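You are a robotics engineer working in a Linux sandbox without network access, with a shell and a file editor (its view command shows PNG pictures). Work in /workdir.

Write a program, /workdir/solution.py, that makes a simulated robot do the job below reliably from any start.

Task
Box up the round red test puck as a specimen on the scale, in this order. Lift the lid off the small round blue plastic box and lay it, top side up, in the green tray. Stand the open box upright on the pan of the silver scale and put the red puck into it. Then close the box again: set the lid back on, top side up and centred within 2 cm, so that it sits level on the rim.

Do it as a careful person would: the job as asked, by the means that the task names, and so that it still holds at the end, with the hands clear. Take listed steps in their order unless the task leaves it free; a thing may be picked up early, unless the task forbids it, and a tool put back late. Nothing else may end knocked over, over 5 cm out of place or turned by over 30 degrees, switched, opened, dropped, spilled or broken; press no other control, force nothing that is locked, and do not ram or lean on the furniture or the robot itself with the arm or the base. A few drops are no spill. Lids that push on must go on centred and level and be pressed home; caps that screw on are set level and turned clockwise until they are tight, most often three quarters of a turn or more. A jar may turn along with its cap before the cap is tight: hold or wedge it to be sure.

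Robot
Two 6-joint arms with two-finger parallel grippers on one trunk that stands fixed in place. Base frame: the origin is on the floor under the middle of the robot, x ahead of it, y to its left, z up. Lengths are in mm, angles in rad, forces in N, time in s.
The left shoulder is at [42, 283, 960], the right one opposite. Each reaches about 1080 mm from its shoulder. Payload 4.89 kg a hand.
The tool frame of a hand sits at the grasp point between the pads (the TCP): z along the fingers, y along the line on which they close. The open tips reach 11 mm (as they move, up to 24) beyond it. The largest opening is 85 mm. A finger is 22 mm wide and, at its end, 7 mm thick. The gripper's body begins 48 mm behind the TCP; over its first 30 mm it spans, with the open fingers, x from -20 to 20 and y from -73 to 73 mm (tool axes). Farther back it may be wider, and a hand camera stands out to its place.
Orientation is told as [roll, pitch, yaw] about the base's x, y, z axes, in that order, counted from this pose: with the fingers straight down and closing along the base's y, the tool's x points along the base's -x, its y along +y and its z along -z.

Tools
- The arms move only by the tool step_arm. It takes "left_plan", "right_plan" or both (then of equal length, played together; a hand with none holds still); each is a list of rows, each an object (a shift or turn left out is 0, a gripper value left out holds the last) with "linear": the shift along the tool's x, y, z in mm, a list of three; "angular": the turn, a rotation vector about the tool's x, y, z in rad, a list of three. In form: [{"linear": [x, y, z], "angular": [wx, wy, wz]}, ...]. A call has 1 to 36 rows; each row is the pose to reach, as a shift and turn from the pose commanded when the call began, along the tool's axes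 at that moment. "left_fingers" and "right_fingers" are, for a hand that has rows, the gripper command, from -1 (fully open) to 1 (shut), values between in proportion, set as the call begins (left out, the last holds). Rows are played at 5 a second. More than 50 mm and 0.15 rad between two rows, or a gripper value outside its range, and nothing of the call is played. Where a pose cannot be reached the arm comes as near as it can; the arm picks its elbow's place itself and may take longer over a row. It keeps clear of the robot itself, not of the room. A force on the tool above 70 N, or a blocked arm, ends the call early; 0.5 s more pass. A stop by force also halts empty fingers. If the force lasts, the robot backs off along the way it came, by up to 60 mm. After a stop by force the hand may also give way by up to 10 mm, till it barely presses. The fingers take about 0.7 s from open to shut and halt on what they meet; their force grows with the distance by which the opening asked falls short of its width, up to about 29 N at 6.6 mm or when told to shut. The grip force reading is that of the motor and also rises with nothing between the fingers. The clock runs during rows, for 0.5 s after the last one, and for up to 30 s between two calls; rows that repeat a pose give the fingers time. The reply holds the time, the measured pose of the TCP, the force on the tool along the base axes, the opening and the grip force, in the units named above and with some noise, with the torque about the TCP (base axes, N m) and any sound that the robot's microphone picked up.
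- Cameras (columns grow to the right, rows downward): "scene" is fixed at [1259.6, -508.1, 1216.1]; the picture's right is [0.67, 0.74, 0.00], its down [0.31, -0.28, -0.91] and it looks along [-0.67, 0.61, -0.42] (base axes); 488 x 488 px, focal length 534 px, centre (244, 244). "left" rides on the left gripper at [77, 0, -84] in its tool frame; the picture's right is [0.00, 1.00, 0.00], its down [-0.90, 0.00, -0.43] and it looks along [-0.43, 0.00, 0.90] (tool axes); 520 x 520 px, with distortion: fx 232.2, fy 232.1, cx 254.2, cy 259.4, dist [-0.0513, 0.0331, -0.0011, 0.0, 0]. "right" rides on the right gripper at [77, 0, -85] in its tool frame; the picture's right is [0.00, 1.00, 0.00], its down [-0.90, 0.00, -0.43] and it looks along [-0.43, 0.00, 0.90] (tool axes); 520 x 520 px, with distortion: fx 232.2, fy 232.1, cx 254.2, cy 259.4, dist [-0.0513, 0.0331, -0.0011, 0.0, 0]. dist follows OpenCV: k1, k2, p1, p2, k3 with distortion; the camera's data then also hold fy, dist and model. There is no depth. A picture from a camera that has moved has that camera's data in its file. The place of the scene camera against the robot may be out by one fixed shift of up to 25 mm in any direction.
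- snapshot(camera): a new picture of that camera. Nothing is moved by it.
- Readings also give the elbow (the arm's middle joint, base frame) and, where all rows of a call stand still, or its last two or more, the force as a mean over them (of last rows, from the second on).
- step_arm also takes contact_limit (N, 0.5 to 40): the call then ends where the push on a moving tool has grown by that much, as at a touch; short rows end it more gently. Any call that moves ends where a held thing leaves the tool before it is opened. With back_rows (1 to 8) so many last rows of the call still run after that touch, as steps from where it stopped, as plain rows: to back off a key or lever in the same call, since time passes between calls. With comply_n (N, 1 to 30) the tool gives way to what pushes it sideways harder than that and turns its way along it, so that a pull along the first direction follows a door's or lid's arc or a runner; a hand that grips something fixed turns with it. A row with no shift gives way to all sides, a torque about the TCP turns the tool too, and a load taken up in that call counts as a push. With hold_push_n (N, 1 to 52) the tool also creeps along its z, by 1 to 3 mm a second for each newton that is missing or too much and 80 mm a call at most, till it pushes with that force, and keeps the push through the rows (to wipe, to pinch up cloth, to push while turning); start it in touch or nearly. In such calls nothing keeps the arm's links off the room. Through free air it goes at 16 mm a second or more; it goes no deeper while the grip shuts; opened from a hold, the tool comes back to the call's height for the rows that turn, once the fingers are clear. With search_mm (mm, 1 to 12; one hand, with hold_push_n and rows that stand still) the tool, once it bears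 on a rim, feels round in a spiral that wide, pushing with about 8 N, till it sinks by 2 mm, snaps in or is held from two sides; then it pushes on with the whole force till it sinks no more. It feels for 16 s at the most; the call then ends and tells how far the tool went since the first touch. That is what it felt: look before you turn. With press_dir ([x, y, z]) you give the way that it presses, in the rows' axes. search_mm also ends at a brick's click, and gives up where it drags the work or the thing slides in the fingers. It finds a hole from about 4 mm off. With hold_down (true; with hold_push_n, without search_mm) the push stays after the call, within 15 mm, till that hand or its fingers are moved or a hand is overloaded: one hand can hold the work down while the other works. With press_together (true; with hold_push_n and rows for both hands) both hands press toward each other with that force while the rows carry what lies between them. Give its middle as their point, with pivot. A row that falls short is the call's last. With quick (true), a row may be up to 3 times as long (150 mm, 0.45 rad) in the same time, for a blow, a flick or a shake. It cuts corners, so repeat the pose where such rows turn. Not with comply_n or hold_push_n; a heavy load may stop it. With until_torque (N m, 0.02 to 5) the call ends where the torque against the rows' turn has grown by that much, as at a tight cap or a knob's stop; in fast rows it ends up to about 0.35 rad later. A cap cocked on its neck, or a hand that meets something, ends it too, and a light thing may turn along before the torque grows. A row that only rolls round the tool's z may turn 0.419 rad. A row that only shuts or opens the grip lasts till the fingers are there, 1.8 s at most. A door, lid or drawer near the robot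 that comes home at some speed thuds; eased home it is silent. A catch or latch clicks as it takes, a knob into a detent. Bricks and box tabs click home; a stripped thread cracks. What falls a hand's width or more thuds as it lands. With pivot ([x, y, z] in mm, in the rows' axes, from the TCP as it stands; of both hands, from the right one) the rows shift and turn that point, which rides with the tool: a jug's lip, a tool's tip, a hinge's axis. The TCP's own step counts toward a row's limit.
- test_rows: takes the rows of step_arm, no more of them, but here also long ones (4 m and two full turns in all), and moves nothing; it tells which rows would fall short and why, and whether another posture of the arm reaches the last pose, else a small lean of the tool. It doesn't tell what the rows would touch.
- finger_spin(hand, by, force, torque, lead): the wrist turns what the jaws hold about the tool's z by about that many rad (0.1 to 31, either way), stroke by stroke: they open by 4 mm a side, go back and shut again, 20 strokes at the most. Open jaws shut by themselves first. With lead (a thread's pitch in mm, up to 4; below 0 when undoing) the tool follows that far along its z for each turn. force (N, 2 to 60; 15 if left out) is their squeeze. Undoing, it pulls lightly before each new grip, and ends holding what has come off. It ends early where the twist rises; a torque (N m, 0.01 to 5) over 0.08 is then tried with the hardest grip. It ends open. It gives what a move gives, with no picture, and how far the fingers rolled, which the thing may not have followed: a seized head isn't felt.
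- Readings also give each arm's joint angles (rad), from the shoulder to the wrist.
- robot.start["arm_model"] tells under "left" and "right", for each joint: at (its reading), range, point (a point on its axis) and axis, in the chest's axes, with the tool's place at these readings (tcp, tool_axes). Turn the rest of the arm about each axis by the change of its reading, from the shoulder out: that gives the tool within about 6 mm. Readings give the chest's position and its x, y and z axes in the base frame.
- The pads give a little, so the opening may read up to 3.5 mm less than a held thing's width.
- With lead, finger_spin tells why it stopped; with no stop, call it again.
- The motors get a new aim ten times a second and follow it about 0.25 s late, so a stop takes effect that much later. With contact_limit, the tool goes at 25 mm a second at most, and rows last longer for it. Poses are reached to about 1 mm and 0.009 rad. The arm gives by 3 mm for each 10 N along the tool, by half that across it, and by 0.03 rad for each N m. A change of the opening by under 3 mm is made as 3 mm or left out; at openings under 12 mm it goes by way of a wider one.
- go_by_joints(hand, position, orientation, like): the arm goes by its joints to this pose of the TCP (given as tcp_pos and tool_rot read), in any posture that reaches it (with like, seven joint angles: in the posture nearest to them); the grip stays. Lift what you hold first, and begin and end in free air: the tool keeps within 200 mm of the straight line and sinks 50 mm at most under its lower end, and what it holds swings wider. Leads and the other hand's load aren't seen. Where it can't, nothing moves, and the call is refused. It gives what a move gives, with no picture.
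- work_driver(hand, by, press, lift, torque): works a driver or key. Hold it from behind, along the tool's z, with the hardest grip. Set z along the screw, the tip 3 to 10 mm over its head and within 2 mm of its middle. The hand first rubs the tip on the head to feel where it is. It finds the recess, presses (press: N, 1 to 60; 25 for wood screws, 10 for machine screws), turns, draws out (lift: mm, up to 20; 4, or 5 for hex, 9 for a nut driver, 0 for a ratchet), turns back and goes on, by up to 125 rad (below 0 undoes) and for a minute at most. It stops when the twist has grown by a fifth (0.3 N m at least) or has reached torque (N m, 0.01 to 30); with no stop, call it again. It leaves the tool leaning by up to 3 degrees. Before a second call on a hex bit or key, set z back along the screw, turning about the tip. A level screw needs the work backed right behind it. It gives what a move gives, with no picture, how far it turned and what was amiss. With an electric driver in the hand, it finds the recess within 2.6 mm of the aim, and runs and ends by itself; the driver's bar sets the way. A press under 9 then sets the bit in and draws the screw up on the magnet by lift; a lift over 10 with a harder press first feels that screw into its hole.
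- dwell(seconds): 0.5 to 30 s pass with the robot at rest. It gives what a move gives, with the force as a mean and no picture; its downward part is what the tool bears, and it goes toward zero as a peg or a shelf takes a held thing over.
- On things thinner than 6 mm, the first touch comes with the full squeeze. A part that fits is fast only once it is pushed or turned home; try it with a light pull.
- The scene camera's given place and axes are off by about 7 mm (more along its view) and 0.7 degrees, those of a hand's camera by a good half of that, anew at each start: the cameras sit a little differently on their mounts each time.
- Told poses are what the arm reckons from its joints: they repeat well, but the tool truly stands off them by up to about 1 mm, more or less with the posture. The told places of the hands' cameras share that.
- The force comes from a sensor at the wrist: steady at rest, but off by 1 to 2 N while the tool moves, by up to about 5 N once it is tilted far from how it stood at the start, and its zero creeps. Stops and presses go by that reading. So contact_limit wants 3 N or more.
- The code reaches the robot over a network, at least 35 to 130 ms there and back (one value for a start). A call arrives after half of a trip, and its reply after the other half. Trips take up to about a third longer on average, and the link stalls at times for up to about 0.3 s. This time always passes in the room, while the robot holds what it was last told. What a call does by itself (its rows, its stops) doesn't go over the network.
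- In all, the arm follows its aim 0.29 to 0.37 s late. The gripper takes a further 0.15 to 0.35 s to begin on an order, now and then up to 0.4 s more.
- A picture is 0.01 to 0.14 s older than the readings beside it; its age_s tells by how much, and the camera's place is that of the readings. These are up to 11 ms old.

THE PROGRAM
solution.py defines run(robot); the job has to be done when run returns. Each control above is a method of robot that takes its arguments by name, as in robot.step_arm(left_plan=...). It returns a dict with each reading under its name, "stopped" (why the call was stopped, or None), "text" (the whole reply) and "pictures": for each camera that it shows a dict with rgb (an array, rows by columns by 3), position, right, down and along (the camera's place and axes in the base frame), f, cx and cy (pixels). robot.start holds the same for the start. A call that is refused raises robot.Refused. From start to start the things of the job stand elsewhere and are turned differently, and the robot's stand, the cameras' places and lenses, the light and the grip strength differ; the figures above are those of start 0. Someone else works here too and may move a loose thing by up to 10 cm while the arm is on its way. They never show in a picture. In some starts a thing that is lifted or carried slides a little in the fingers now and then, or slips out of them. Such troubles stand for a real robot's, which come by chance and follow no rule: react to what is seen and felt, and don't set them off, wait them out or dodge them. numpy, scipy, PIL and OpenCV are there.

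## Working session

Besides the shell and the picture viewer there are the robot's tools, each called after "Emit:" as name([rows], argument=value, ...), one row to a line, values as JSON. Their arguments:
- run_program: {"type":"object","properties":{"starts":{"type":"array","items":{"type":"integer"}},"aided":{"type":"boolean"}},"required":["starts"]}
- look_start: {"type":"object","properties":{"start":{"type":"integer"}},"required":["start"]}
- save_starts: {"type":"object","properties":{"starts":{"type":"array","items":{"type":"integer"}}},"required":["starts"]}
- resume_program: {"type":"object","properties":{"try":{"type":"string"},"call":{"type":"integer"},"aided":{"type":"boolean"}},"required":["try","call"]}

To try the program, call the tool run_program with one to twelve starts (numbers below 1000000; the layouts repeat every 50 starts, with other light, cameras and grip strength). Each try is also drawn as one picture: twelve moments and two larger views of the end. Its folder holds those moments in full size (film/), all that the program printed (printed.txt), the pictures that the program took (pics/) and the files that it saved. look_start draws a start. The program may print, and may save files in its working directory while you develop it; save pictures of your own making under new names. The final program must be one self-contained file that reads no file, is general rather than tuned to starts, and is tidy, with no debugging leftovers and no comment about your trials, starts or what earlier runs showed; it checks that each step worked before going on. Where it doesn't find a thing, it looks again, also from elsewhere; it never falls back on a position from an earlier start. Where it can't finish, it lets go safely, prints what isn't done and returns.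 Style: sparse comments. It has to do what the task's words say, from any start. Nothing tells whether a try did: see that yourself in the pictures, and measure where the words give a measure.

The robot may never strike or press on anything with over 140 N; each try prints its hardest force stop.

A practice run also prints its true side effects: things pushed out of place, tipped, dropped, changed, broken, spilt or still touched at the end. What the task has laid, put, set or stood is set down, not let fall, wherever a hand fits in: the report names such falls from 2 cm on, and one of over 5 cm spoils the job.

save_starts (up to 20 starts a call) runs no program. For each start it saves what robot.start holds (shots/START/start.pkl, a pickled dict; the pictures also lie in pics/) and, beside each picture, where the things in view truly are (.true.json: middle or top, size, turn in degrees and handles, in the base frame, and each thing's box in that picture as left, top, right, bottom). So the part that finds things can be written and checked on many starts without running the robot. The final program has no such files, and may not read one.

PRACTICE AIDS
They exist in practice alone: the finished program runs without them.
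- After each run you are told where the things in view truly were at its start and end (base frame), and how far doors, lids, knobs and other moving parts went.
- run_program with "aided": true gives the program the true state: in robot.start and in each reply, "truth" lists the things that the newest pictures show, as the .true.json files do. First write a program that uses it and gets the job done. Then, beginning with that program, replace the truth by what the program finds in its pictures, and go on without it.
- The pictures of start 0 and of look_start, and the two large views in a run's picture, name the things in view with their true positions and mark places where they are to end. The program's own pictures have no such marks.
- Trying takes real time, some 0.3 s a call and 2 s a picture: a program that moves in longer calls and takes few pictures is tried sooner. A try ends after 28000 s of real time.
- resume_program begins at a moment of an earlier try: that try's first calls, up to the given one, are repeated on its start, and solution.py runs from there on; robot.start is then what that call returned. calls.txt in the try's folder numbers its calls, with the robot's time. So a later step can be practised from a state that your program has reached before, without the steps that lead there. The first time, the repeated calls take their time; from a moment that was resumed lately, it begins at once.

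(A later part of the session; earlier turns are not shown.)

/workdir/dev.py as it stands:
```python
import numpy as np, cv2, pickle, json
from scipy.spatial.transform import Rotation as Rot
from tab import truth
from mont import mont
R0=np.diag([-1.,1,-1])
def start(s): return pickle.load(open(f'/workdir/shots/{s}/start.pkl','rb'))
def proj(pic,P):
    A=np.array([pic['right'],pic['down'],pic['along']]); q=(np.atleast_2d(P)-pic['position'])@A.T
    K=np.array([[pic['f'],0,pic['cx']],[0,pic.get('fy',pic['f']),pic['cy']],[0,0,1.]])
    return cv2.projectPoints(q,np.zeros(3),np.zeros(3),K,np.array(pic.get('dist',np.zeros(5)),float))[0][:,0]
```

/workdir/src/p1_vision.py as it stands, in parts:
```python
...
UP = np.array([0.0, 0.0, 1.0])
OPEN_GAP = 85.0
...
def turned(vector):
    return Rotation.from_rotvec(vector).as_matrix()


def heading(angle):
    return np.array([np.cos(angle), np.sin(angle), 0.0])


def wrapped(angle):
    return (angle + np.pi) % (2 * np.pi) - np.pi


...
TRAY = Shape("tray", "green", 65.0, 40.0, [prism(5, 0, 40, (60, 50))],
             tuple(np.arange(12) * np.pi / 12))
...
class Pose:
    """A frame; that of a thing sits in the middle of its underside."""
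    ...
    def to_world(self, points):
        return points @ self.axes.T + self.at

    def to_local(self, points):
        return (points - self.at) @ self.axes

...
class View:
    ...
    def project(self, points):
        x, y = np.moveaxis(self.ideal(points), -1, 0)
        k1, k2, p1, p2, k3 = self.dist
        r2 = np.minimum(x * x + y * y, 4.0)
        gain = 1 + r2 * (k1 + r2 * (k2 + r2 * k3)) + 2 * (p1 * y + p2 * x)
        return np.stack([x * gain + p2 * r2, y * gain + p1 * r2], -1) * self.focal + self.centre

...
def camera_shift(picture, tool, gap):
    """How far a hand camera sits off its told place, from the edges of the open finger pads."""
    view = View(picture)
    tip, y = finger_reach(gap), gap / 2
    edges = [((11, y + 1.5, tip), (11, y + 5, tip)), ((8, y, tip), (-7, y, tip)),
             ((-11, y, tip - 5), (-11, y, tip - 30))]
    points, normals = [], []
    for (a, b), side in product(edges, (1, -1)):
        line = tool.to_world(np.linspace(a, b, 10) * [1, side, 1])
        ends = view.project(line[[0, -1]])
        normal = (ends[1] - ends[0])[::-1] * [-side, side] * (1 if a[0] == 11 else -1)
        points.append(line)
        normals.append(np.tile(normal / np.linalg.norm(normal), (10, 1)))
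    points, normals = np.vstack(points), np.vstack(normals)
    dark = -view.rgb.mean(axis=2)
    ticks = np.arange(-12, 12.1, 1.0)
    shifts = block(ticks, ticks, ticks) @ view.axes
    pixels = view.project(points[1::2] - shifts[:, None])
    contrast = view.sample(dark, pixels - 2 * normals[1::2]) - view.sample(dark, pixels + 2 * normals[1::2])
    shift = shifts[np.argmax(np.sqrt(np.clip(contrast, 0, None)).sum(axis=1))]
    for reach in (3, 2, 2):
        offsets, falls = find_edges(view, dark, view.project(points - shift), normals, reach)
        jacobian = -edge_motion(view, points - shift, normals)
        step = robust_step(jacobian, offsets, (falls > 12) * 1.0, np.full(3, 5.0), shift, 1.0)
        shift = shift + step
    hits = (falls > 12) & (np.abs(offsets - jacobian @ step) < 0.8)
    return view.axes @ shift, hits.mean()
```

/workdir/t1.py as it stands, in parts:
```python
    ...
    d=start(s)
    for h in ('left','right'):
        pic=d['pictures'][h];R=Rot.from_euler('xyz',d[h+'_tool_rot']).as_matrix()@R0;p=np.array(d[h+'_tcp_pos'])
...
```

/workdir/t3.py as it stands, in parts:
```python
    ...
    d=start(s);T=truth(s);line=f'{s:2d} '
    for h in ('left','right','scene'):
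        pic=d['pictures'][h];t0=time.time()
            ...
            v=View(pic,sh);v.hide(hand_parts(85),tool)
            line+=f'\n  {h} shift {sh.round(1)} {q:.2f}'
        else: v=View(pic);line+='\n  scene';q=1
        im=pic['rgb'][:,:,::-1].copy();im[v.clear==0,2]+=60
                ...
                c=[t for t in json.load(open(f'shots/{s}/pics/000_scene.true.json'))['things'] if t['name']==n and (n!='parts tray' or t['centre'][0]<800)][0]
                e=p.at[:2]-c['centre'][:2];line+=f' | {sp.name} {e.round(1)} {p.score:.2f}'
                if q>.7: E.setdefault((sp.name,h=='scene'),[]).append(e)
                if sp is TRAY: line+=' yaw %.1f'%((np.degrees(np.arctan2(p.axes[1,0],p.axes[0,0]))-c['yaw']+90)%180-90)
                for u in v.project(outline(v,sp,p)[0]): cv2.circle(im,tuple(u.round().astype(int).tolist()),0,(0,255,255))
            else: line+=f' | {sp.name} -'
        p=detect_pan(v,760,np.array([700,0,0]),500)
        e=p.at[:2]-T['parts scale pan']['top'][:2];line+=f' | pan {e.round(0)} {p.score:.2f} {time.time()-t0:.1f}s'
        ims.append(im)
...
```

```bash
cd /workdir; python3 - <<'E'
p='src/p1_vision.py';s=open(p).read()
s=s.replace("""        ends = view.project(line[[0, -1]])
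        normal = (ends[1] - ends[0])[::-1] * [-side, side] * (1 if a[0] == 11 else -1)
""","""        first, last, pad = view.project(np.array([line[0], line[-1], tool.to_world(np.array([0, side * y, tip - 15]))]))
        normal = (last - first)[::-1] * [1, -1]
        normal *= np.sign(normal @ (first - pad))
""")
open(p,'w').write(s)
s=open('t3.py').read()
s=s.replace("for h in ('left','right','scene'):","for h in ('left','right'):").replace("line+=f'\\n  {h} shift {sh.round(1)} {q:.2f}'","line+=f' {h} {sh.round(1)} {q:.2f}'")
s=s.replace("line+=f' | {sp.name} {e.round(1)} {p.score:.2f}'","line+=f' {p.score:.2f}'").replace("line+=f' | {sp.name} -'","line+=' -   '").replace("if sp is TRAY: line","if 0: line")
s=s.replace("line+=f' | pan {e.round(0)} {p.score:.2f} {time.time()-t0:.1f}s'","line+=f' pan {np.hypot(*e):.0f} {p.score:.2f} |'")
open('t3.py','w').write(s)
E
python3 t3.py
```

```text
 0  left [-0.6  1.1 -0.8] 0.65 0.96 -    -    pan 5 0.89 | right [ 0.6 -1.   6.8] 0.60 1.00 0.94 0.66 pan 11 0.73 |
 1  left [ 1.2 -0.9 -2.2] 0.67 0.91 0.87 0.68 pan 4 0.85 | right [ 3.9  3.5 -3.7] 0.72 -    1.00 -    pan 1 0.67 |
 2  left [-0.8 -2.4  4.5] 0.75 0.88 0.93 0.87 pan 7 0.83 | right [-3.6 -3.5 -4. ] 0.67 1.00 0.68 0.68 pan 13 0.71 |
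 3  left [-0.3  0.8 -5.9] 0.67 0.82 -    0.73 pan 4 0.80 | right [ 3.9 -1.8 -1.6] 0.70 1.00 1.00 0.85 pan 607 0.57 |
 4  left [ 4.1 -3.8 -1.3] 0.55 -    -    -    pan 13 0.79 | right [-1.4  2.5 -6. ] 0.67 -    0.57 0.72 pan 613 0.57 |
 5  left [ 1.   0.1 -5.1] 0.67 0.75 0.94 0.78 pan 2 0.92 | right [ 1.7  0.5 -1.5] 0.72 -    0.92 0.95 pan 9 0.63 |
 6  left [-2.  -1.4  7. ] 0.53 0.91 0.74 0.76 pan 6 0.87 | right [ 2.4 -1.9  0.4] 0.67 1.00 1.00 -    pan 592 0.53 |
 7  left [ 3.4  1.6 -1.8] 0.67 0.83 -    -    pan 6 0.85 | right [ 2.2 -6.9  5.2] 0.60 1.00 0.84 -    pan 5 0.70 |
 8  left [  4.8  -2.8 -10.6] 0.67 0.97 0.98 0.57 pan 3 0.75 | right [-1.8 -1.9  2.7] 0.67 1.00 0.98 0.51 pan 401 0.63 |
 9  left [ 4.  -1.5 -7.9] 0.65 0.90 -    0.69 pan 7 0.87 | right [-1.1  3.1 -0. ] 0.67 1.00 0.99 -    pan 538 0.57 |
10  left [5.3 1.8 2.2] 0.63 0.56 0.90 -    pan 1 0.84 | right [-0.7  3.9  3.7] 0.67 0.56 -    0.70 pan 8 0.75 |
11  left [-1.4 -1.4  1.9] 0.50 0.62 -    0.51 pan 4 0.97 | right [ 5.1 -0.4 -3. ] 0.67 0.72 -    0.67 pan 14 0.64 |
12  left [ 0.6  0.2 -1.7] 0.67 0.90 0.52 0.62 pan 7 0.80 | right [-0.8 -0.5 -4.5] 0.67 1.00 1.00 0.71 pan 7 0.80 |
13  left [-4.4  3.5  8.8] 0.48 -    0.94 0.64 pan 9 0.77 | right [ 2.2 -3.4 -0.7] 0.68 0.92 -    -    pan 5 0.70 |
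14  left [-2.3 -4.1 -9.8] 0.67 0.96 1.00 0.74 pan 4 0.94 | right [-0.9 -4.5 -7.2] 0.67 1.00 0.72 0.71 pan 3 0.83 |
15  left [-1.2 -1.8  4. ] 0.60 0.81 1.00 -    pan 7 0.81 | right [ 5.   2.8 -2. ] 0.65 1.00 0.59 -    pan 5 0.67 |
16  left [ 3.5 -0.5 -5.9] 0.45 0.56 -    0.89 pan 6 0.82 | right [ 0.9  1.4 -4.1] 0.67 0.92 0.98 -    pan 2 0.76 |
17  left [ 0.7 -5.1 -2.4] 0.68 0.76 0.91 0.52 pan 8 0.79 | right [-1.2 -5.3  1.3] 0.60 0.97 0.67 0.86 pan 739 0.60 |
18  left [-2.7 -6.5 11. ] 0.63 0.92 -    0.66 pan 2 0.84 | right [-0.6 -1.1 -2.5] 0.63 -    1.00 0.52 pan 10 0.76 |
19  left [ 5.1 -0.5 -5.7] 0.67 0.82 0.86 0.67 pan 7 0.86 | right [ 1.1 -2.   8.4] 0.67 1.00 1.00 0.62 pan 596 0.58 |
20  left [ 1.  -0.6 -3. ] 0.52 -    0.87 -    pan 5 0.84 | right [-0.2  1.6  0.2] 0.48 1.00 1.00 0.52 pan 5 0.66 |
21  left [2.1 4.9 4.7] 0.67 -    0.93 0.73 pan 1 0.83 | right [2.4 1.8 4.7] 0.55 -    0.93 0.52 pan 8 0.64 |
22  left [-2.2 -1.8 -5.5] 0.67 0.73 -    -    pan 2 0.89 | right [ 1.7 -4.  -1.4] 0.65 0.95 -    0.61 pan 5 0.70 |
23  left [1.1 0.3 4.8] 0.65 0.86 -    -    pan 6 0.88 | right [-0.5 -0.8 -6.7] 0.68 1.00 0.90 -    pan 1 0.68 |
24  left [-1.9 -0.6  4. ] 0.67 1.00 1.00 0.73 pan 6 0.85 | right [ 0.3  0.6 -2.5] 0.65 1.00 1.00 -    pan 6 0.65 |
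25  left [ 1.4  3.7 -7.4] 0.67 -    -    -    pan 2 0.79 | right [0.2 0.6 8.6] 0.65 0.73 1.00 -    pan 6 0.63 |
26  left [-4.3 -3.2 -6.5] 0.67 0.84 0.54 0.57 pan 1 0.82 | right [ 1.4 -3.4  9.1] 0.50 0.88 1.00 0.72 pan 5 0.67 |
27  left [-0.2 -1.7 -1. ] 0.50 0.87 0.78 0.58 pan 8 0.83 | right [ 0.9 -3.5  6.2] 0.62 1.00 0.88 -    pan 420 0.53 |
28  left [ 3.1 -0.6  7.8] 0.65 0.82 -    -    pan 5 0.84 | right [-1.2  1.7  2.5] 0.65 1.00 0.59 0.61 pan 14 0.65 |
29  left [-0.9  1.8 -3.8] 0.63 0.88 -    0.54 pan 7 0.84 | right [ 4.  -3.3 -3. ] 0.65 1.00 0.88 0.94 pan 5 0.68 |
30  left [-0.5 -1.7  2.5] 0.63 0.90 -    0.56 pan 4 0.72 | right [ 0.7 -3.   1.7] 0.65 1.00 0.99 0.90 pan 10 0.73 |
31  left [ 1.6 -0.  -3.1] 0.67 1.00 -    0.73 pan 7 0.86 | right [ 0.8 -3.7  3.1] 0.62 1.00 0.96 0.57 pan 632 0.57 |
32  left [-2.4 -4.3  0.4] 0.65 0.91 0.86 0.68 pan 7 0.87 | right [ 2.1 -5.5 -3.7] 0.58 1.00 0.84 0.67 pan 15 0.74 |
33  left [4.4 3.6 6.4] 0.50 -    -    -    pan 1 0.89 | right [ 3.  -3.4  0.2] 0.45 0.87 0.94 0.52 pan 607 0.56 |
34  left [2.  1.7 6.8] 0.67 0.95 0.77 0.99 pan 6 0.87 | right [ 1.6 -0.4 -1.8] 0.77 -    0.95 0.59 pan 6 0.64 |
35  left [-1.8 -3.8 -1.3] 0.65 0.76 0.88 0.99 pan 6 0.85 | right [ 1.3 -1.9 -2.6] 0.67 0.95 0.93 -    pan 7 0.67 |
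36  left [ 2.2 -5.1 -3.5] 0.57 0.79 0.86 0.72 pan 5 0.85 | right [ 2.2 -3.9 -3.5] 0.67 0.72 0.98 -    pan 11 0.66 |
37  left [ 2.2 -3.1 -1.7] 0.67 1.00 0.82 0.73 pan 6 0.84 | right [ 0.2 -2.8 -1. ] 0.55 0.59 1.00 -    pan 603 0.58 |
38  left [ 1.   0.3 -3.7] 0.62 0.88 0.98 0.78 pan 5 0.86 | right [-3.4 -3.6  2.6] 0.58 0.87 0.99 -    pan 9 0.62 |
39  left [  3.4   1.  -10.6] 0.62 1.00 -    0.72 pan 9 0.78 | right [ 6.7  0.9 -5.5] 0.67 1.00 1.00 -    pan 5 0.67 |
('puck', False) 4 [ 0.7 -2.5] [4.1 2.9] [6.7 6.1]
('closed box', False) 1 [-5.7 -2. ] [0. 0.] [5.7 2. ]
('tray', False) 3 [-2.6  0.4] [2.5 2.7] [6.  3.4]
```

View /tmp/a.png

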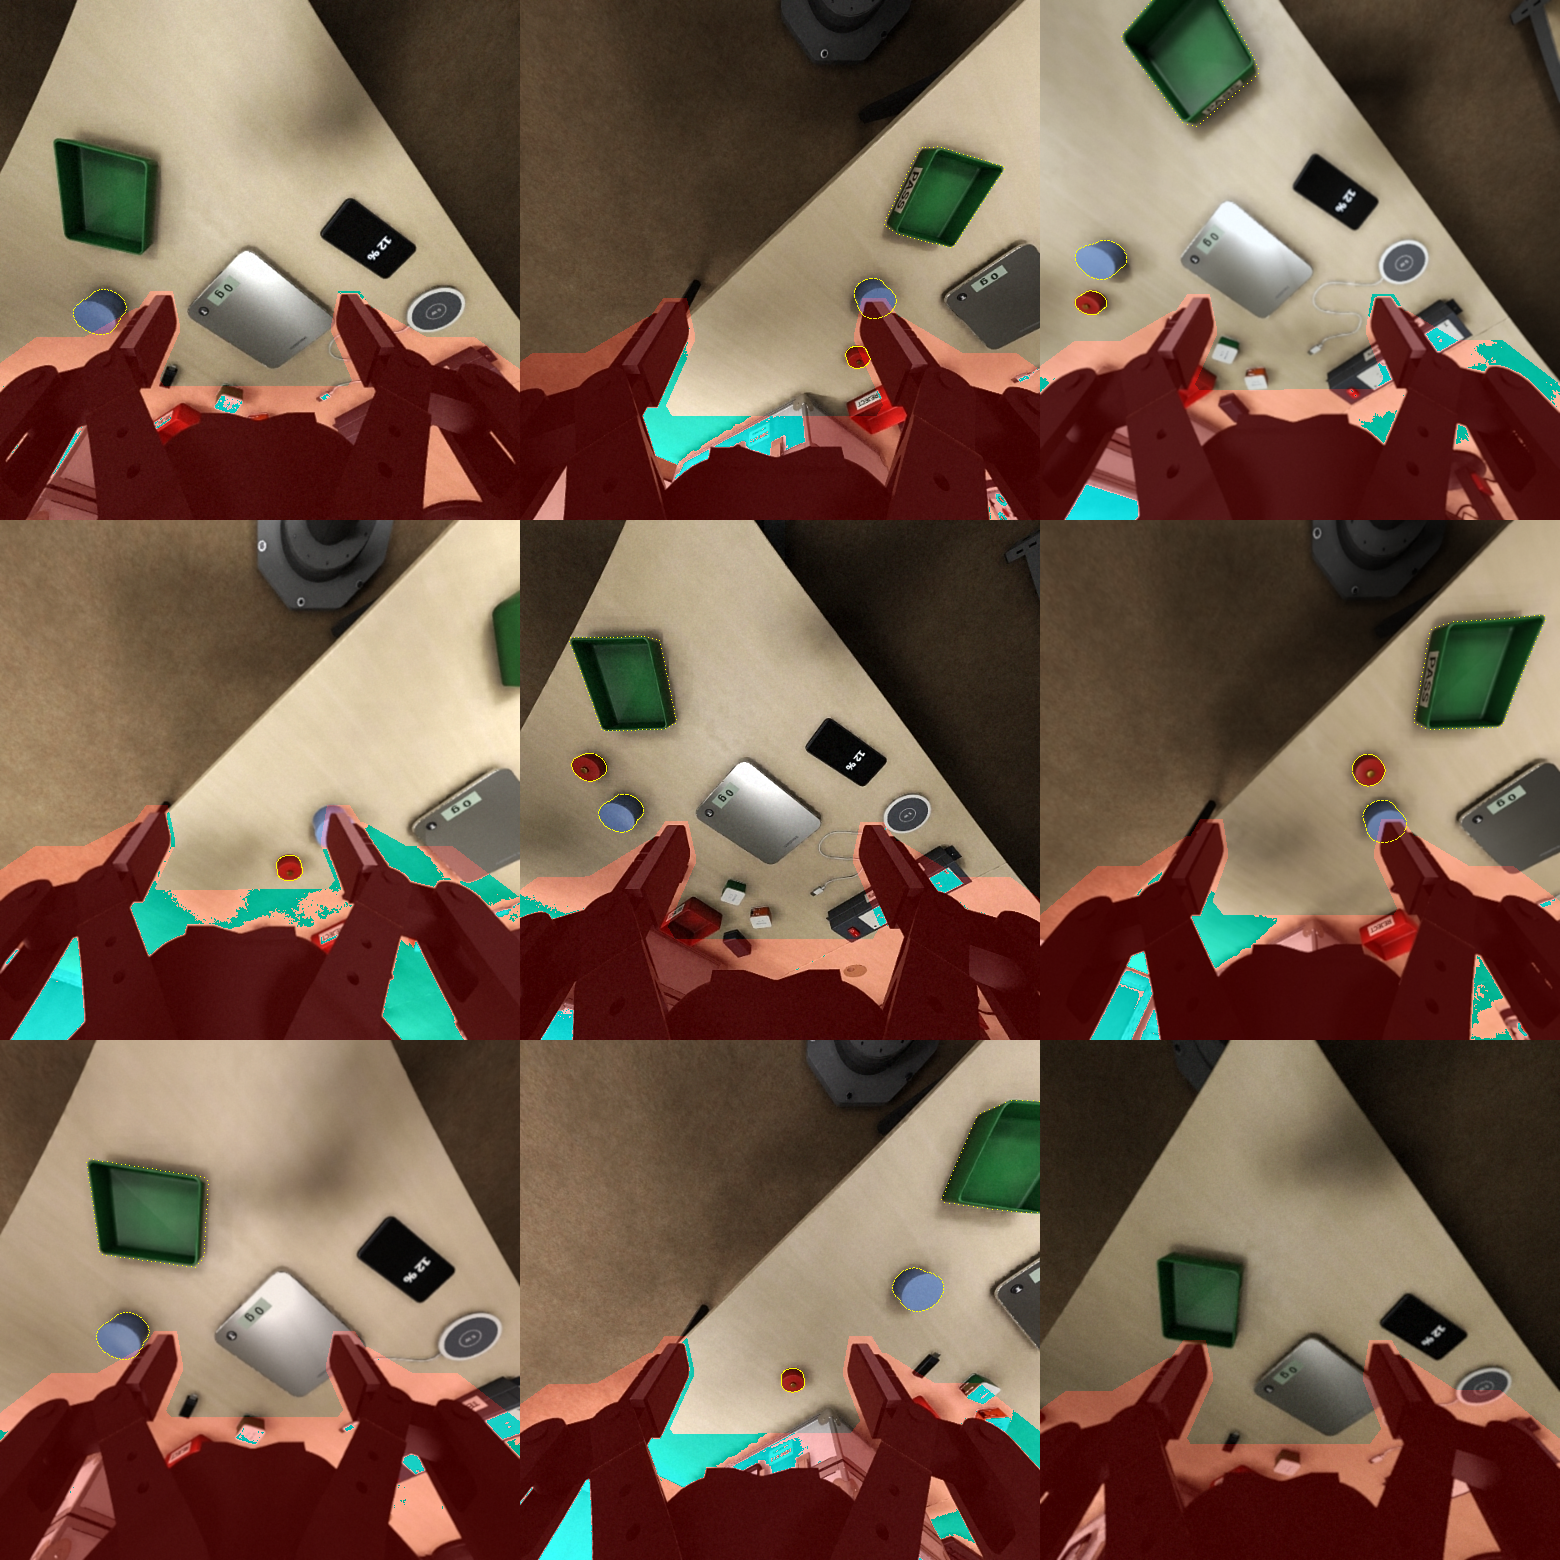

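```bash
cd /workdir; cat > src/p2_arm.py <<'E'


class Trouble(Exception):
    """A step didn't work; it may be tried again."""


@dataclass
class Stance:
    """A tool pose: the fingers point down, leaning towards the heading yaw; the camera rides behind."""
    at: np.ndarray
    yaw: float
    lean: float = 0.0

    @property
    def tool(self):
        return Pose(self.at, turned(self.yaw * UP) @ turned([0, np.pi - self.lean, 0]))

    def moved(self, shift):
        return Stance(self.at + shift, self.yaw, self.lean)

    def at_height(self, z):
        return self.moved((z - self.at[2]) * UP)


class Arm:
    def __init__(self, robot, side):
        self.robot, self.side, self.reading = robot, side, robot.start
        self.shift, self.shift_quality = np.zeros(3), 0.0
        model = robot.start["arm_model"][side]
        points = np.array(model["point"]) + robot.start["chest position"]
        across = np.array(model["axis"][1])
        flat = points - np.outer((points - points[0]) @ across, across)
        self.base = np.array([*points[0, :2], points[1, 2]])
        self.offset = (points[5] - points[0]) @ across
        self.span = np.linalg.norm(flat[3] - flat[1]) + np.linalg.norm(flat[4] - flat[3])
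        self.link = np.linalg.norm(np.cross(points[6] - points[5], model["axis"][6]))
        self.length = abs((np.add(model["tcp"], robot.start["chest position"]) - points[5]) @ model["axis"][6])

    @property
    def gap(self):
        return self.reading[self.side + "_finger_gap"]

    @property
    def tool(self):
        axes = Rotation.from_euler("xyz", self.reading[self.side + "_tool_rot"]).as_matrix()
        return Pose(np.array(self.reading[self.side + "_tcp_pos"], float), axes * [-1, 1, -1])

    @property
    def stance(self):
        tool = self.tool
        yaw = np.arctan2(-tool.axes[0, 1], tool.axes[1, 1])
        return Stance(tool.at, yaw, np.arctan2(tool.axes[:, 2] @ heading(yaw), -tool.axes[2, 2]))

    def bearing(self, point):
        """The heading of the arm's plane when its wrist is over the point."""
        x, y, _ = point - self.base
        return np.arctan2(y, x) - np.arcsin(np.clip(self.offset / np.hypot(x, y), -1, 1))

    def reaches(self, stance, margin=12.0):
        tool = stance.tool
        wrist = tool.at - self.length * tool.axes[:, 2]
        across = heading(self.bearing(wrist) + np.pi / 2)
        link = np.cross(tool.axes[:, 2], across)
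        link /= np.linalg.norm(link)
        stretch = np.linalg.norm(wrist - self.link * link - self.offset * across - self.base)
        return 230 < stretch < self.span - margin and -tool.axes[:, 0] @ link > np.cos(2.85)

    def play(self, poses, **options):
        tool = self.tool
        rows = [{"linear": tool.to_local(p.at).tolist(),
                 "angular": Rotation.from_matrix(tool.axes.T @ p.axes).as_rotvec().tolist()} for p in poses]
        self.reading = self.robot.step_arm(**{self.side + "_plan": rows}, **options)
        return self.reading["stopped"]

    def move(self, goal, pace=40.0, **options):
        """Go straight to the goal at about pace mm a row; returns why the arm stopped early, if it did."""
        start = self.stance
        first, last = (self.bearing(s.at) + wrapped(s.yaw - self.bearing(s.at)) for s in (start, goal))
        turn = np.hypot(last - first, goal.lean - start.lean)
        rows = int(np.ceil(max(np.linalg.norm(goal.at - start.at) / pace, turn / 0.12, 1)))
        shares = np.arange(1, rows + 1) / rows
        if rows > 2 and pace > 10:
            speeds = np.array([0.3, 0.7] + [1.0] * (rows - 2) + [0.7, 0.3])
            shares = np.cumsum(speeds) / speeds.sum()
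        path = [Stance(start.at + s * (goal.at - start.at), first + s * (last - first),
                       start.lean + s * (goal.lean - start.lean)).tool for s in shares]
        for piece in np.array_split(path, int(np.ceil(max(len(path) / 36, turn / 2.5)))):
            stopped = self.play(piece, **options)
            if stopped:
                return stopped
        return None

    def set_gap(self, gap):
        self.play([self.tool], **{self.side + "_fingers": float(np.clip(1 - 2 * gap / OPEN_GAP, -1, 1))})
E
cat > src/x_cal.py <<'E'

def run(robot):
    import pickle
    T={t['name']:t for t in robot.start['truth']}
    c=np.array(T['tin lid']['centre'])+[0,0,5];out=[]
    arms={s:Arm(robot,s) for s in ('left','right')}
    for s,o in (('left','right'),('right','left')):
        a=arms[s];b=arms[o]
        b.move(b.stance.at_height(1050));b.move(Stance(b.base+[400,0,100],0))
        y=a.bearing(c)
        for dz,dy,lean,off in ((110,0,0,-30),(50,0,0,0),(50,1.5,0,0),(60,2.7,0,0),(70,2.7,-.4,0),(50,-1.5,0,0),(130,-1.5,0,0),(70,0,.35,0),(25,0,0,0)):
            st=Stance(c+dz*UP+off*heading(y),y+dy,lean)
            r=a.reaches(st,5)
            if not r: print('unreachable',dz,dy,lean);continue
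            stop=a.move(st)
            print(s,stop,(a.tool.at-st.at).round(1),round(wrapped(a.stance.yaw-st.yaw),3),round(a.stance.lean-st.lean,3),a.reading[s+'_joint angles'],a.reading['t'])
            pic=robot.snapshot(camera=s)
            out.append((s,pic['pictures'][s],{k:v for k,v in a.reading.items() if k not in('pictures','text','truth')},[t for t in pic['truth'] if t['name']=='tin lid']))
        a.move(a.stance.moved(80*UP))
    pickle.dump(out,open('cal.pkl','wb'))
E
cat src/p1_vision.py src/p2_arm.py src/x_cal.py > solution.py
```

```text
(no output)
```

Emit:
run_program(starts=[1,8,18,14], aided=true)

```text
start 1: the program ran to its end; ended at 74 s after 44 calls; force stops 0; side effects: none; picture: runs/004_start1/film.png
truly, at the start (base frame, mm): tin lid middle [686.0, -92.0, 795.0], turned -45.0 degrees; parts tray middle [379.0, 143.0, 780.0], turned 124.0 degrees; round tin middle [686.0, -92.0, 775.0], turned -45.0 degrees; parts scale pan top [716.0, 201.0, 778.0], turned -42.0 degrees; test puck middle [795.0, -161.0, 772.0], turned -172.0 degrees; phone middle [566.0, 354.0, 764.0], turned -33.0 degrees; parts scale middle [704.0, 187.0, 769.0], turned -42.0 degrees; brass insert middle [795.0, -161.0, 781.0], slid to 0.0 (shut 0.0, open 5.0); parts scale tare button middle [687.0, 87.0, 779.0], slid to -0.0 (shut 0.0, open 2.0); charging pad middle [700.0, 502.0, 764.0], turned -45.0 degrees; pad cord middle [816.0, 387.0, 762.0]
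truly, at the end (base frame, mm): tin lid middle [686.0, -92.0, 795.0], turned -45.0 degrees; parts tray middle [379.0, 143.0, 780.0], turned 124.0 degrees; round tin middle [686.0, -92.0, 775.0], turned -45.0 degrees; parts scale pan top [716.0, 201.0, 778.0], turned -42.0 degrees; test puck middle [795.0, -161.0, 772.0], turned -172.0 degrees; brass insert middle [795.0, -161.0, 781.0], slid to 0.0 (shut 0.0, open 5.0); parts scale tare button middle [687.0, 87.0, 779.0], slid to -0.0 (shut 0.0, open 2.0); usb meter middle [870.0, -10.0, 765.0], turned 155.0 degrees; parts scale middle [704.0, 187.0, 769.0], turned -42.0 degrees; phone middle [566.0, 354.0, 764.0], turned -33.0 degrees; green charger prongs middle [930.0, 93.0, 775.0], turned to 0.0 degrees (shut 0.0, open 90.0); usb charger middle [930.0, 117.0, 775.0], turned -25.0 degrees; charging pad middle [700.0, 502.0, 764.0], turned -45.0 degrees; parts tray middle [1047.0, -7.0, 780.0], turned -48.0 degrees
truly, parts that move: brass insert slides from 0 (shut) to 5 (open) mm: 0 at the start, 0 to 0 on the way, 0 at the end; parts scale tare button slides from 0 (shut) to 2 (open) mm: -0 at the start, -0 to -0 on the way, -0 at the end; green charger prongs turns from 0 (shut) to 90 (open) degrees: 0 at the start, 0 to 0 on the way, 0 at the end; left case latch turns from 0 (shut) to 80 (open) degrees: 0 at the start, 0 to 0 on the way, 0 at the end
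left None [-0.9 -0.1 -0.1] 0.002 0.002 [0.52, 0.759, 0.0, 1.115, 1.874, 1.573, 0.003] 7.3
left None [-0.2  0.2  0.3] -0.007 -0.002 [0.518, 0.888, 0.0, 1.035, 1.92, 1.571, -0.007] 8.5
left None [ 0.1 -0.2 -0.2] 0.005 0.0 [0.518, 0.89, 0.0, 1.031, 1.92, 1.571, 1.504] 12.4
left None [ 0.3 -0.1  0.2] -0.003 -0.002 [0.518, 0.878, 0.0, 1.028, 1.909, 1.571, 2.698] 15.7
left None [0.1 0.4 0. ] -0.0 -0.001 [0.461, 0.737, 0.0, 1.421, 2.512, 1.381, 2.676] 17.8
left None [-0.1  0.3 -0.3] 0.001 0.0 [0.518, 0.888, 0.0, 1.037, 1.927, 1.571, -1.499] 27.1
left None [0.1 0.2 0. ] 0.0 0.002 [0.518, 0.826, 0.0, 0.941, 1.768, 1.569, -1.501] 28.9
left None [ 0.  -0.2  0.1] -0.002 -0.001 [0.52, 0.747, 0.0, 1.384, 2.482, 1.574, -0.002] 32.8
left None [-0.3  0.1 -0.4] -0.001 0.0 [0.52, 0.913, 0.0, 1.059, 1.972, 1.571, 0.0] 34.7
right None [-0.4 -0.1  0.2] -0.002 -0.003 [0.291, 0.525, 0.0, 1.508, 2.032, 1.567, 0.002] 45.3
right None [ 1.3 -0.5  0.6] -0.002 -0.0 [0.291, 0.658, 0.0, 1.459, 2.117, 1.576, 0.003] 46.6
right None [ 0.   0.4 -0.2] 0.0 0.004 [0.291, 0.656, 0.0, 1.464, 2.121, 1.567, -1.503] 50.5
right None [-0.1  0.4 -0.3] 0.0 0.0 [0.291, 0.644, 0.0, 1.456, 2.101, 1.571, -2.7] 53.8
right None [-0.4 -0.6  0.1] -0.001 -0.003 [0.358, 0.572, 0.0, 1.723, 2.651, 1.761, -2.67] 55.9
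right None [-0.3  0.3 -0.7] -0.001 -0.002 [0.291, 0.656, 0.0, 1.466, 2.124, 1.569, 1.501] 65.1
right None [-0.2  0.4  0.7] -0.002 0.0 [0.293, 0.572, 0.0, 1.375, 1.944, 1.573, 1.503] 67.0
right None [ 0.6  0.2 -0.6] 0.003 0.004 [0.291, 0.553, 0.0, 1.742, 2.649, 1.569, -0.003] 70.9
right None [0.  0.  0.1] -0.002 -0.004 [0.293, 0.689, 0.0, 1.478, 2.164, 1.574, 0.003] 72.8

start 8: the program ran to its end; ended at 71 s after 44 calls; force stops 0; side effects: none; picture: runs/004_start8/film.png
truly, at the start (base frame, mm): tin lid middle [686.0, -92.0, 795.0], turned -45.0 degrees; parts tray middle [560.0, -167.0, 780.0], turned -132.0 degrees; round tin middle [686.0, -92.0, 775.0], turned -45.0 degrees; parts scale pan top [716.0, 201.0, 778.0], turned -42.0 degrees; test puck middle [810.0, -378.0, 772.0], turned 13.0 degrees; parts scale tare button middle [687.0, 87.0, 779.0], slid to -0.0 (shut 0.0, open 2.0); parts scale middle [703.0, 188.0, 769.0], turned -42.0 degrees; brass insert middle [810.0, -378.0, 781.0], slid to 0.0 (shut 0.0, open 5.0); phone middle [566.0, 354.0, 764.0], turned -33.0 degrees; usb meter middle [870.0, -10.0, 765.0], turned 155.0 degrees
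truly, at the end (base frame, mm): tin lid middle [686.0, -92.0, 795.0], turned -45.0 degrees; parts tray middle [560.0, -167.0, 780.0], turned -132.0 degrees; round tin middle [686.0, -92.0, 775.0], turned -45.0 degrees; parts scale pan top [716.0, 201.0, 778.0], turned -42.0 degrees; test puck middle [810.0, -378.0, 772.0], turned 13.0 degrees; parts scale tare button middle [687.0, 87.0, 779.0], slid to -0.0 (shut 0.0, open 2.0); usb meter middle [870.0, -10.0, 765.0], turned 155.0 degrees; parts scale middle [703.0, 188.0, 769.0], turned -42.0 degrees; phone middle [566.0, 354.0, 764.0], turned -33.0 degrees; green charger prongs middle [930.0, 93.0, 775.0], turned to 0.0 degrees (shut 0.0, open 90.0); brass insert middle [810.0, -378.0, 781.0], slid to 0.0 (shut 0.0, open 5.0); usb charger middle [930.0, 117.0, 775.0], turned -25.0 degrees; charging pad middle [700.0, 502.0, 764.0], turned -45.0 degrees; parts tray middle [1047.0, -7.0, 780.0], turned -48.0 degrees; left case latch middle [1051.0, -283.0, 894.0], turned to 0.0 degrees (shut 0.0, open 80.0); orange charger prongs middle [1013.0, 171.0, 775.0], turned to 0.0 degrees (shut 0.0, open 90.0)
truly, parts that move: parts scale tare button slides from 0 (shut) to 2 (open) mm: -0 at the start, -0 to -0 on the way, -0 at the end; brass insert slides from 0 (shut) to 5 (open) mm: 0 at the start, 0 to 0 on the way, 0 at the end; green charger prongs turns from 0 (shut) to 90 (open) degrees: 0 at the start, 0 to 0 on the way, 0 at the end; left case latch turns from 0 (shut) to 80 (open) degrees: 0 at the start, 0 to 0 on the way, 0 at the end; orange charger prongs turns from 0 (shut) to 90 (open) degrees: 0 at the start, 0 to 0 on the way, 0 at the end
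left None [-0.4 -0.7  0.1] 0.002 -0.0 [0.52, 0.761, 0.0, 1.108, 1.869, 1.573, 0.003] 5.7
left None [-0.2  0.1  0.3] -0.006 -0.002 [0.517, 0.888, 0.0, 1.037, 1.922, 1.564, -0.007] 6.9
left None [-0.2  0.  -0.2] 0.003 0.003 [0.52, 0.888, 0.0, 1.037, 1.925, 1.574, 1.504] 10.7
left None [ 0.  -0.2 -0.1] -0.001 -0.002 [0.52, 0.878, 0.0, 1.03, 1.909, 1.573, 2.7] 13.9
left None [0.2 0.  0.1] 0.002 -0.001 [0.463, 0.737, 0.0, 1.421, 2.515, 1.382, 2.679] 15.9
left None [ 0.1  0.3 -0.4] 0.0 -0.0 [0.518, 0.89, 0.0, 1.035, 1.923, 1.571, -1.501] 24.9
left None [-0.7 -0.3  0.4] 0.001 0.0 [0.52, 0.824, 0.0, 0.942, 1.77, 1.573, -1.497] 26.7
left None [ 0.5  0.7 -0.2] 0.0 0.003 [0.518, 0.747, 0.0, 1.388, 2.487, 1.574, 0.0] 30.5
left None [-0.3 -0.5  0.1] 0.001 0.0 [0.52, 0.915, 0.0, 1.056, 1.969, 1.574, 0.002] 32.2
right None [-0.2 -0.1 -0.4] -0.006 -0.002 [0.291, 0.527, 0.0, 1.508, 2.032, 1.571, 0.005] 42.7
right None [ 0.2 -0.3  0.3] 0.003 -0.002 [0.291, 0.658, 0.0, 1.461, 2.115, 1.571, -0.003] 43.9
right None [ 0.1 -0.3  0.1] -0.003 0.002 [0.291, 0.656, 0.0, 1.463, 2.119, 1.569, -1.497] 47.7
right None [0.  0.7 0.4] 0.005 0.0 [0.293, 0.646, 0.0, 1.454, 2.098, 1.571, -2.705] 51.0
right None [ 0.3 -0.7 -0.6] -0.005 0.002 [0.358, 0.574, 0.0, 1.717, 2.642, 1.763, -2.665] 53.0
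right None [-0.4  0.2 -0.3] 0.004 -0.004 [0.291, 0.656, 0.0, 1.466, 2.124, 1.567, 1.496] 62.1
right None [0.  0.4 0.2] -0.005 0.0 [0.293, 0.572, 0.0, 1.377, 1.948, 1.571, 1.506] 63.9
right None [ 0.4 -0.4  0.1] -0.0 0.003 [0.293, 0.552, 0.0, 1.742, 2.646, 1.574, 0.0] 67.6
right None [-0.5  0.6  0. ] -0.002 -0.002 [0.291, 0.689, 0.0, 1.48, 2.168, 1.567, 0.002] 69.4

start 18: the program ran to its end; ended at 71 s after 44 calls; force stops 0; side effects: none; picture: runs/004_start18/film.png
truly, at the start (base frame, mm): tin lid middle [721.0, -57.0, 795.0], turned -45.0 degrees; parts tray middle [537.0, 73.0, 780.0], turned -150.0 degrees; round tin middle [721.0, -57.0, 775.0], turned -45.0 degrees; parts scale pan top [751.0, 236.0, 778.0], turned -42.0 degrees; test puck middle [854.0, -355.0, 772.0], turned 2.0 degrees; parts scale tare button middle [722.0, 122.0, 779.0], slid to -0.0 (shut 0.0, open 2.0); parts scale middle [739.0, 223.0, 769.0], turned -42.0 degrees; phone middle [601.0, 389.0, 764.0], turned -33.0 degrees
truly, at the end (base frame, mm): tin lid middle [721.0, -57.0, 795.0], turned -45.0 degrees; parts tray middle [537.0, 73.0, 780.0], turned -150.0 degrees; round tin middle [721.0, -57.0, 775.0], turned -45.0 degrees; parts scale pan top [751.0, 236.0, 778.0], turned -42.0 degrees; test puck middle [854.0, -355.0, 772.0], turned 2.0 degrees; parts scale tare button middle [722.0, 122.0, 779.0], slid to -0.0 (shut 0.0, open 2.0); usb meter middle [905.0, 25.0, 765.0], turned 155.0 degrees; parts scale middle [739.0, 223.0, 769.0], turned -42.0 degrees; phone middle [601.0, 389.0, 764.0], turned -33.0 degrees; green charger prongs middle [965.0, 128.0, 775.0], turned to 0.0 degrees (shut 0.0, open 90.0); usb charger middle [965.0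, 152.0, 775.0], turned -25.0 degrees; brass insert middle [854.0, -355.0, 781.0], slid to 0.0 (shut 0.0, open 5.0); parts tray middle [1082.0, 28.0, 780.0], turned -48.0 degrees; left case latch middle [1086.0, -248.0, 894.0], turned to 0.0 degrees (shut 0.0, open 80.0); charging pad middle [735.0, 537.0, 764.0], turned -45.0 degrees
truly, parts that move: parts scale tare button slides from 0 (shut) to 2 (open) mm: -0 at the start, -0 to -0 on the way, -0 at the end; brass insert slides from 0 (shut) to 5 (open) mm: 0 at the start, 0 to 0 on the way, 0 at the end; left case latch turns from 0 (shut) to 80 (open) degrees: 0 at the start, 0 to 0 on the way, 0 at the end; green charger prongs turns from 0 (shut) to 90 (open) degrees: 0 at the start, 0 to 0 on the way, 0 at the end; orange charger prongs turns from 0 (shut) to 90 (open) degrees: 0 at the start, 0 to 0 on the way, 0 at the end
left None [-0.2  0.4 -0.3] 0.004 -0.0 [0.459, 0.775, 0.0, 1.086, 1.861, 1.567, 0.002] 5.8
left None [ 0.4 -0.4  0.3] -0.003 -0.002 [0.463, 0.908, 0.0, 0.998, 1.906, 1.576, 0.0] 7.0
left None [-0.2  0.   0.3] 0.004 0.0 [0.461, 0.904, 0.0, 1.007, 1.911, 1.571, 1.503] 10.8
left None [-0.3  0.1 -0.4] -0.008 -0.002 [0.459, 0.895, 0.0, 0.997, 1.894, 1.569, 2.693] 14.1
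left None [0.3 0.5 0.4] 0.002 -0.003 [0.403, 0.749, 0.0, 1.398, 2.506, 1.386, 2.679] 16.1
left None [-0.2  0.  -0.7] -0.0 0.002 [0.459, 0.908, 0.0, 1.0, 1.904, 1.569, -1.501] 25.3
left None [-0.7  0.2  0.2] -0.0 0.002 [0.459, 0.841, 0.0, 0.913, 1.759, 1.569, -1.501] 27.1
left None [0.8 0.1 0.5] 0.001 -0.003 [0.461, 0.761, 0.0, 1.356, 2.464, 1.576, 0.0] 30.9
left None [-0.7  0.3  0.1] -0.001 0.003 [0.459, 0.925, 0.0, 1.033, 1.963, 1.567, -0.002] 32.7
right None [0.3 0.3 0. ] -0.003 -0.002 [0.325, 0.632, 0.0, 1.333, 1.965, 1.571, 0.003] 43.2
right None [ 0.2 -0.8 -0.2] 0.004 0.002 [0.323, 0.757, 0.0, 1.283, 2.042, 1.571, -0.005] 44.5
right None [ 0.4  0.2 -0.2] -0.002 0.0 [0.323, 0.757, 0.0, 1.281, 2.039, 1.571, -1.497] 48.2
right None [ 0.2 -0.1  0.8] -0.001 0.0 [0.323, 0.747, 0.0, 1.271, 2.016, 1.571, -2.7] 51.6
right None [-1.2  0.7 -0.2] 0.0 -0.001 [0.386, 0.66, 0.0, 1.564, 2.58, 1.761, -2.674] 53.6
right None [-0.2  0.5  0.1] -0.004 -0.002 [0.323, 0.756, 0.0, 1.283, 2.044, 1.567, 1.503] 62.8
right None [-0.1 -0.1  0.2] 0.006 0.003 [0.325, 0.684, 0.0, 1.19, 1.873, 1.574, 1.494] 64.0
right None [-0.2 -0.2  0.3] -0.002 -0.001 [0.323, 0.639, 0.0, 1.583, 2.571, 1.569, 0.003] 67.8
right None [ 0.4  0.1 -0.4] -0.005 0.004 [0.325, 0.787, 0.0, 1.3, 2.091, 1.574, 0.005] 69.5

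start 14: the program ran to its end; ended at 72 s after 44 calls; force stops 0; side effects: none; picture: runs/004_start14/film.png
truly, at the start (base frame, mm): tin lid middle [721.0, -127.0, 795.0], turned -45.0 degrees; parts tray middle [491.0, 57.0, 780.0], turned -86.0 degrees; round tin middle [721.0, -127.0, 775.0], turned -45.0 degrees; parts scale pan top [751.0, 165.0, 778.0], turned -42.0 degrees; test puck middle [751.0, -250.0, 772.0], turned -16.0 degrees; parts scale tare button middle [722.0, 51.0, 779.0], slid to -0.0 (shut 0.0, open 2.0); phone middle [601.0, 318.0, 764.0], turned -33.0 degrees; parts scale middle [739.0, 152.0, 769.0], turned -42.0 degrees; brass insert middle [751.0, -250.0, 781.0], slid to 0.0 (shut 0.0, open 5.0); pad cord middle [851.0, 352.0, 762.0]
truly, at the end (base frame, mm): tin lid middle [721.0, -127.0, 795.0], turned -45.0 degrees; parts tray middle [491.0, 57.0, 780.0], turned -86.0 degrees; round tin middle [721.0, -127.0, 775.0], turned -45.0 degrees; parts scale pan top [751.0, 165.0, 778.0], turned -42.0 degrees; test puck middle [751.0, -250.0, 772.0], turned -16.0 degrees; brass insert middle [751.0, -250.0, 781.0], slid to 0.0 (shut 0.0, open 5.0); parts scale tare button middle [722.0, 51.0, 779.0], slid to -0.0 (shut 0.0, open 2.0); usb meter middle [905.0, -45.0, 765.0], turned 155.0 degrees; parts scale middle [739.0, 152.0, 769.0], turned -42.0 degrees; green charger prongs middle [965.0, 57.0, 775.0], turned to 0.0 degrees (shut 0.0, open 90.0); phone middle [601.0, 318.0, 764.0], turned -33.0 degrees; usb charger middle [965.0, 81.0, 775.0], turned -25.0 degrees; parts tray middle [1082.0, -42.0, 780.0], turned -48.0 degrees
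truly, parts that move: parts scale tare button slides from 0 (shut) to 2 (open) mm: -0 at the start, -0 to -0 on the way, -0 at the end; brass insert slides from 0 (shut) to 5 (open) mm: 0 at the start, 0 to 0 on the way, 0 at the end; green charger prongs turns from 0 (shut) to 90 (open) degrees: 0 at the start, 0 to 0 on the way, 0 at the end; left case latch turns from 0 (shut) to 80 (open) degrees: 0 at the start, 0 to 0 on the way, 0 at the end
left None [ 0.1 -0.5  0.2] -0.004 -0.002 [0.536, 0.901, 0.0, 0.855, 1.752, 1.571, -0.003] 5.9
left None [0.2 0.2 0. ] 0.006 -0.002 [0.534, 1.035, 0.0, 0.754, 1.787, 1.571, 0.005] 7.2
left None [0.  0.7 0.1] 0.002 -0.002 [0.532, 1.028, 0.0, 0.766, 1.799, 1.567, 1.499] 11.1
left None [ 0.1 -0.3 -0.6] -0.006 -0.003 [0.536, 1.023, 0.0, 0.752, 1.78, 1.573, 2.695] 14.3
left None [-1.   0.   0.5] 0.002 0.002 [0.482, 0.841, 0.0, 1.22, 2.414, 1.382, 2.683] 16.3
left None [ 0.  -0.3 -0.3] 0.004 -0.004 [0.536, 1.033, 0.0, 0.757, 1.791, 1.573, -1.496] 25.7
left None [ 0.1  0.7 -0.1] 0.005 -0.002 [0.534, 0.991, 0.0, 0.632, 1.623, 1.573, -1.496] 27.5
left None [-0.4 -1.  -0.2] -0.005 0.001 [0.534, 0.853, 0.0, 1.185, 2.389, 1.567, -0.005] 31.4
left None [-0.3  0.1  0.4] -0.004 0.007 [0.534, 1.047, 0.0, 0.796, 1.85, 1.571, -0.005] 33.2
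right None [0.3 0.7 0. ] -0.006 -0.003 [0.23, 0.564, 0.0, 1.447, 2.007, 1.566, 0.005] 43.9
right None [0.3 0.1 0.7] 0.003 -0.002 [0.232, 0.693, 0.0, 1.398, 2.087, 1.576, -0.002] 45.2
right None [ 0.3  0.1 -0.4] 0.002 0.002 [0.23, 0.691, 0.0, 1.403, 2.094, 1.569, -1.503] 49.0
right None [-0.3  0.  -0.3] -0.002 -0.002 [0.232, 0.679, 0.0, 1.395, 2.073, 1.574, -2.697] 52.3
right None [-0.3 -0.5  0.8] -0.002 -0.0 [0.293, 0.599, 0.0, 1.67, 2.627, 1.754, -2.669] 54.3
right None [0.7 0.  0. ] -0.005 0.002 [0.23, 0.693, 0.0, 1.4, 2.091, 1.573, 1.504] 63.5
right None [0.1 0.  0. ] 0.005 0.002 [0.23, 0.609, 0.0, 1.319, 1.929, 1.573, 1.496] 65.4
right None [-0.7  0.1  0.6] -0.001 -0.001 [0.229, 0.579, 0.0, 1.689, 2.616, 1.566, 0.002] 69.2
right None [ 0. -1. -1.] -0.002 -0.004 [0.23, 0.724, 0.0, 1.417, 2.138, 1.576, 0.002] 71.1
```

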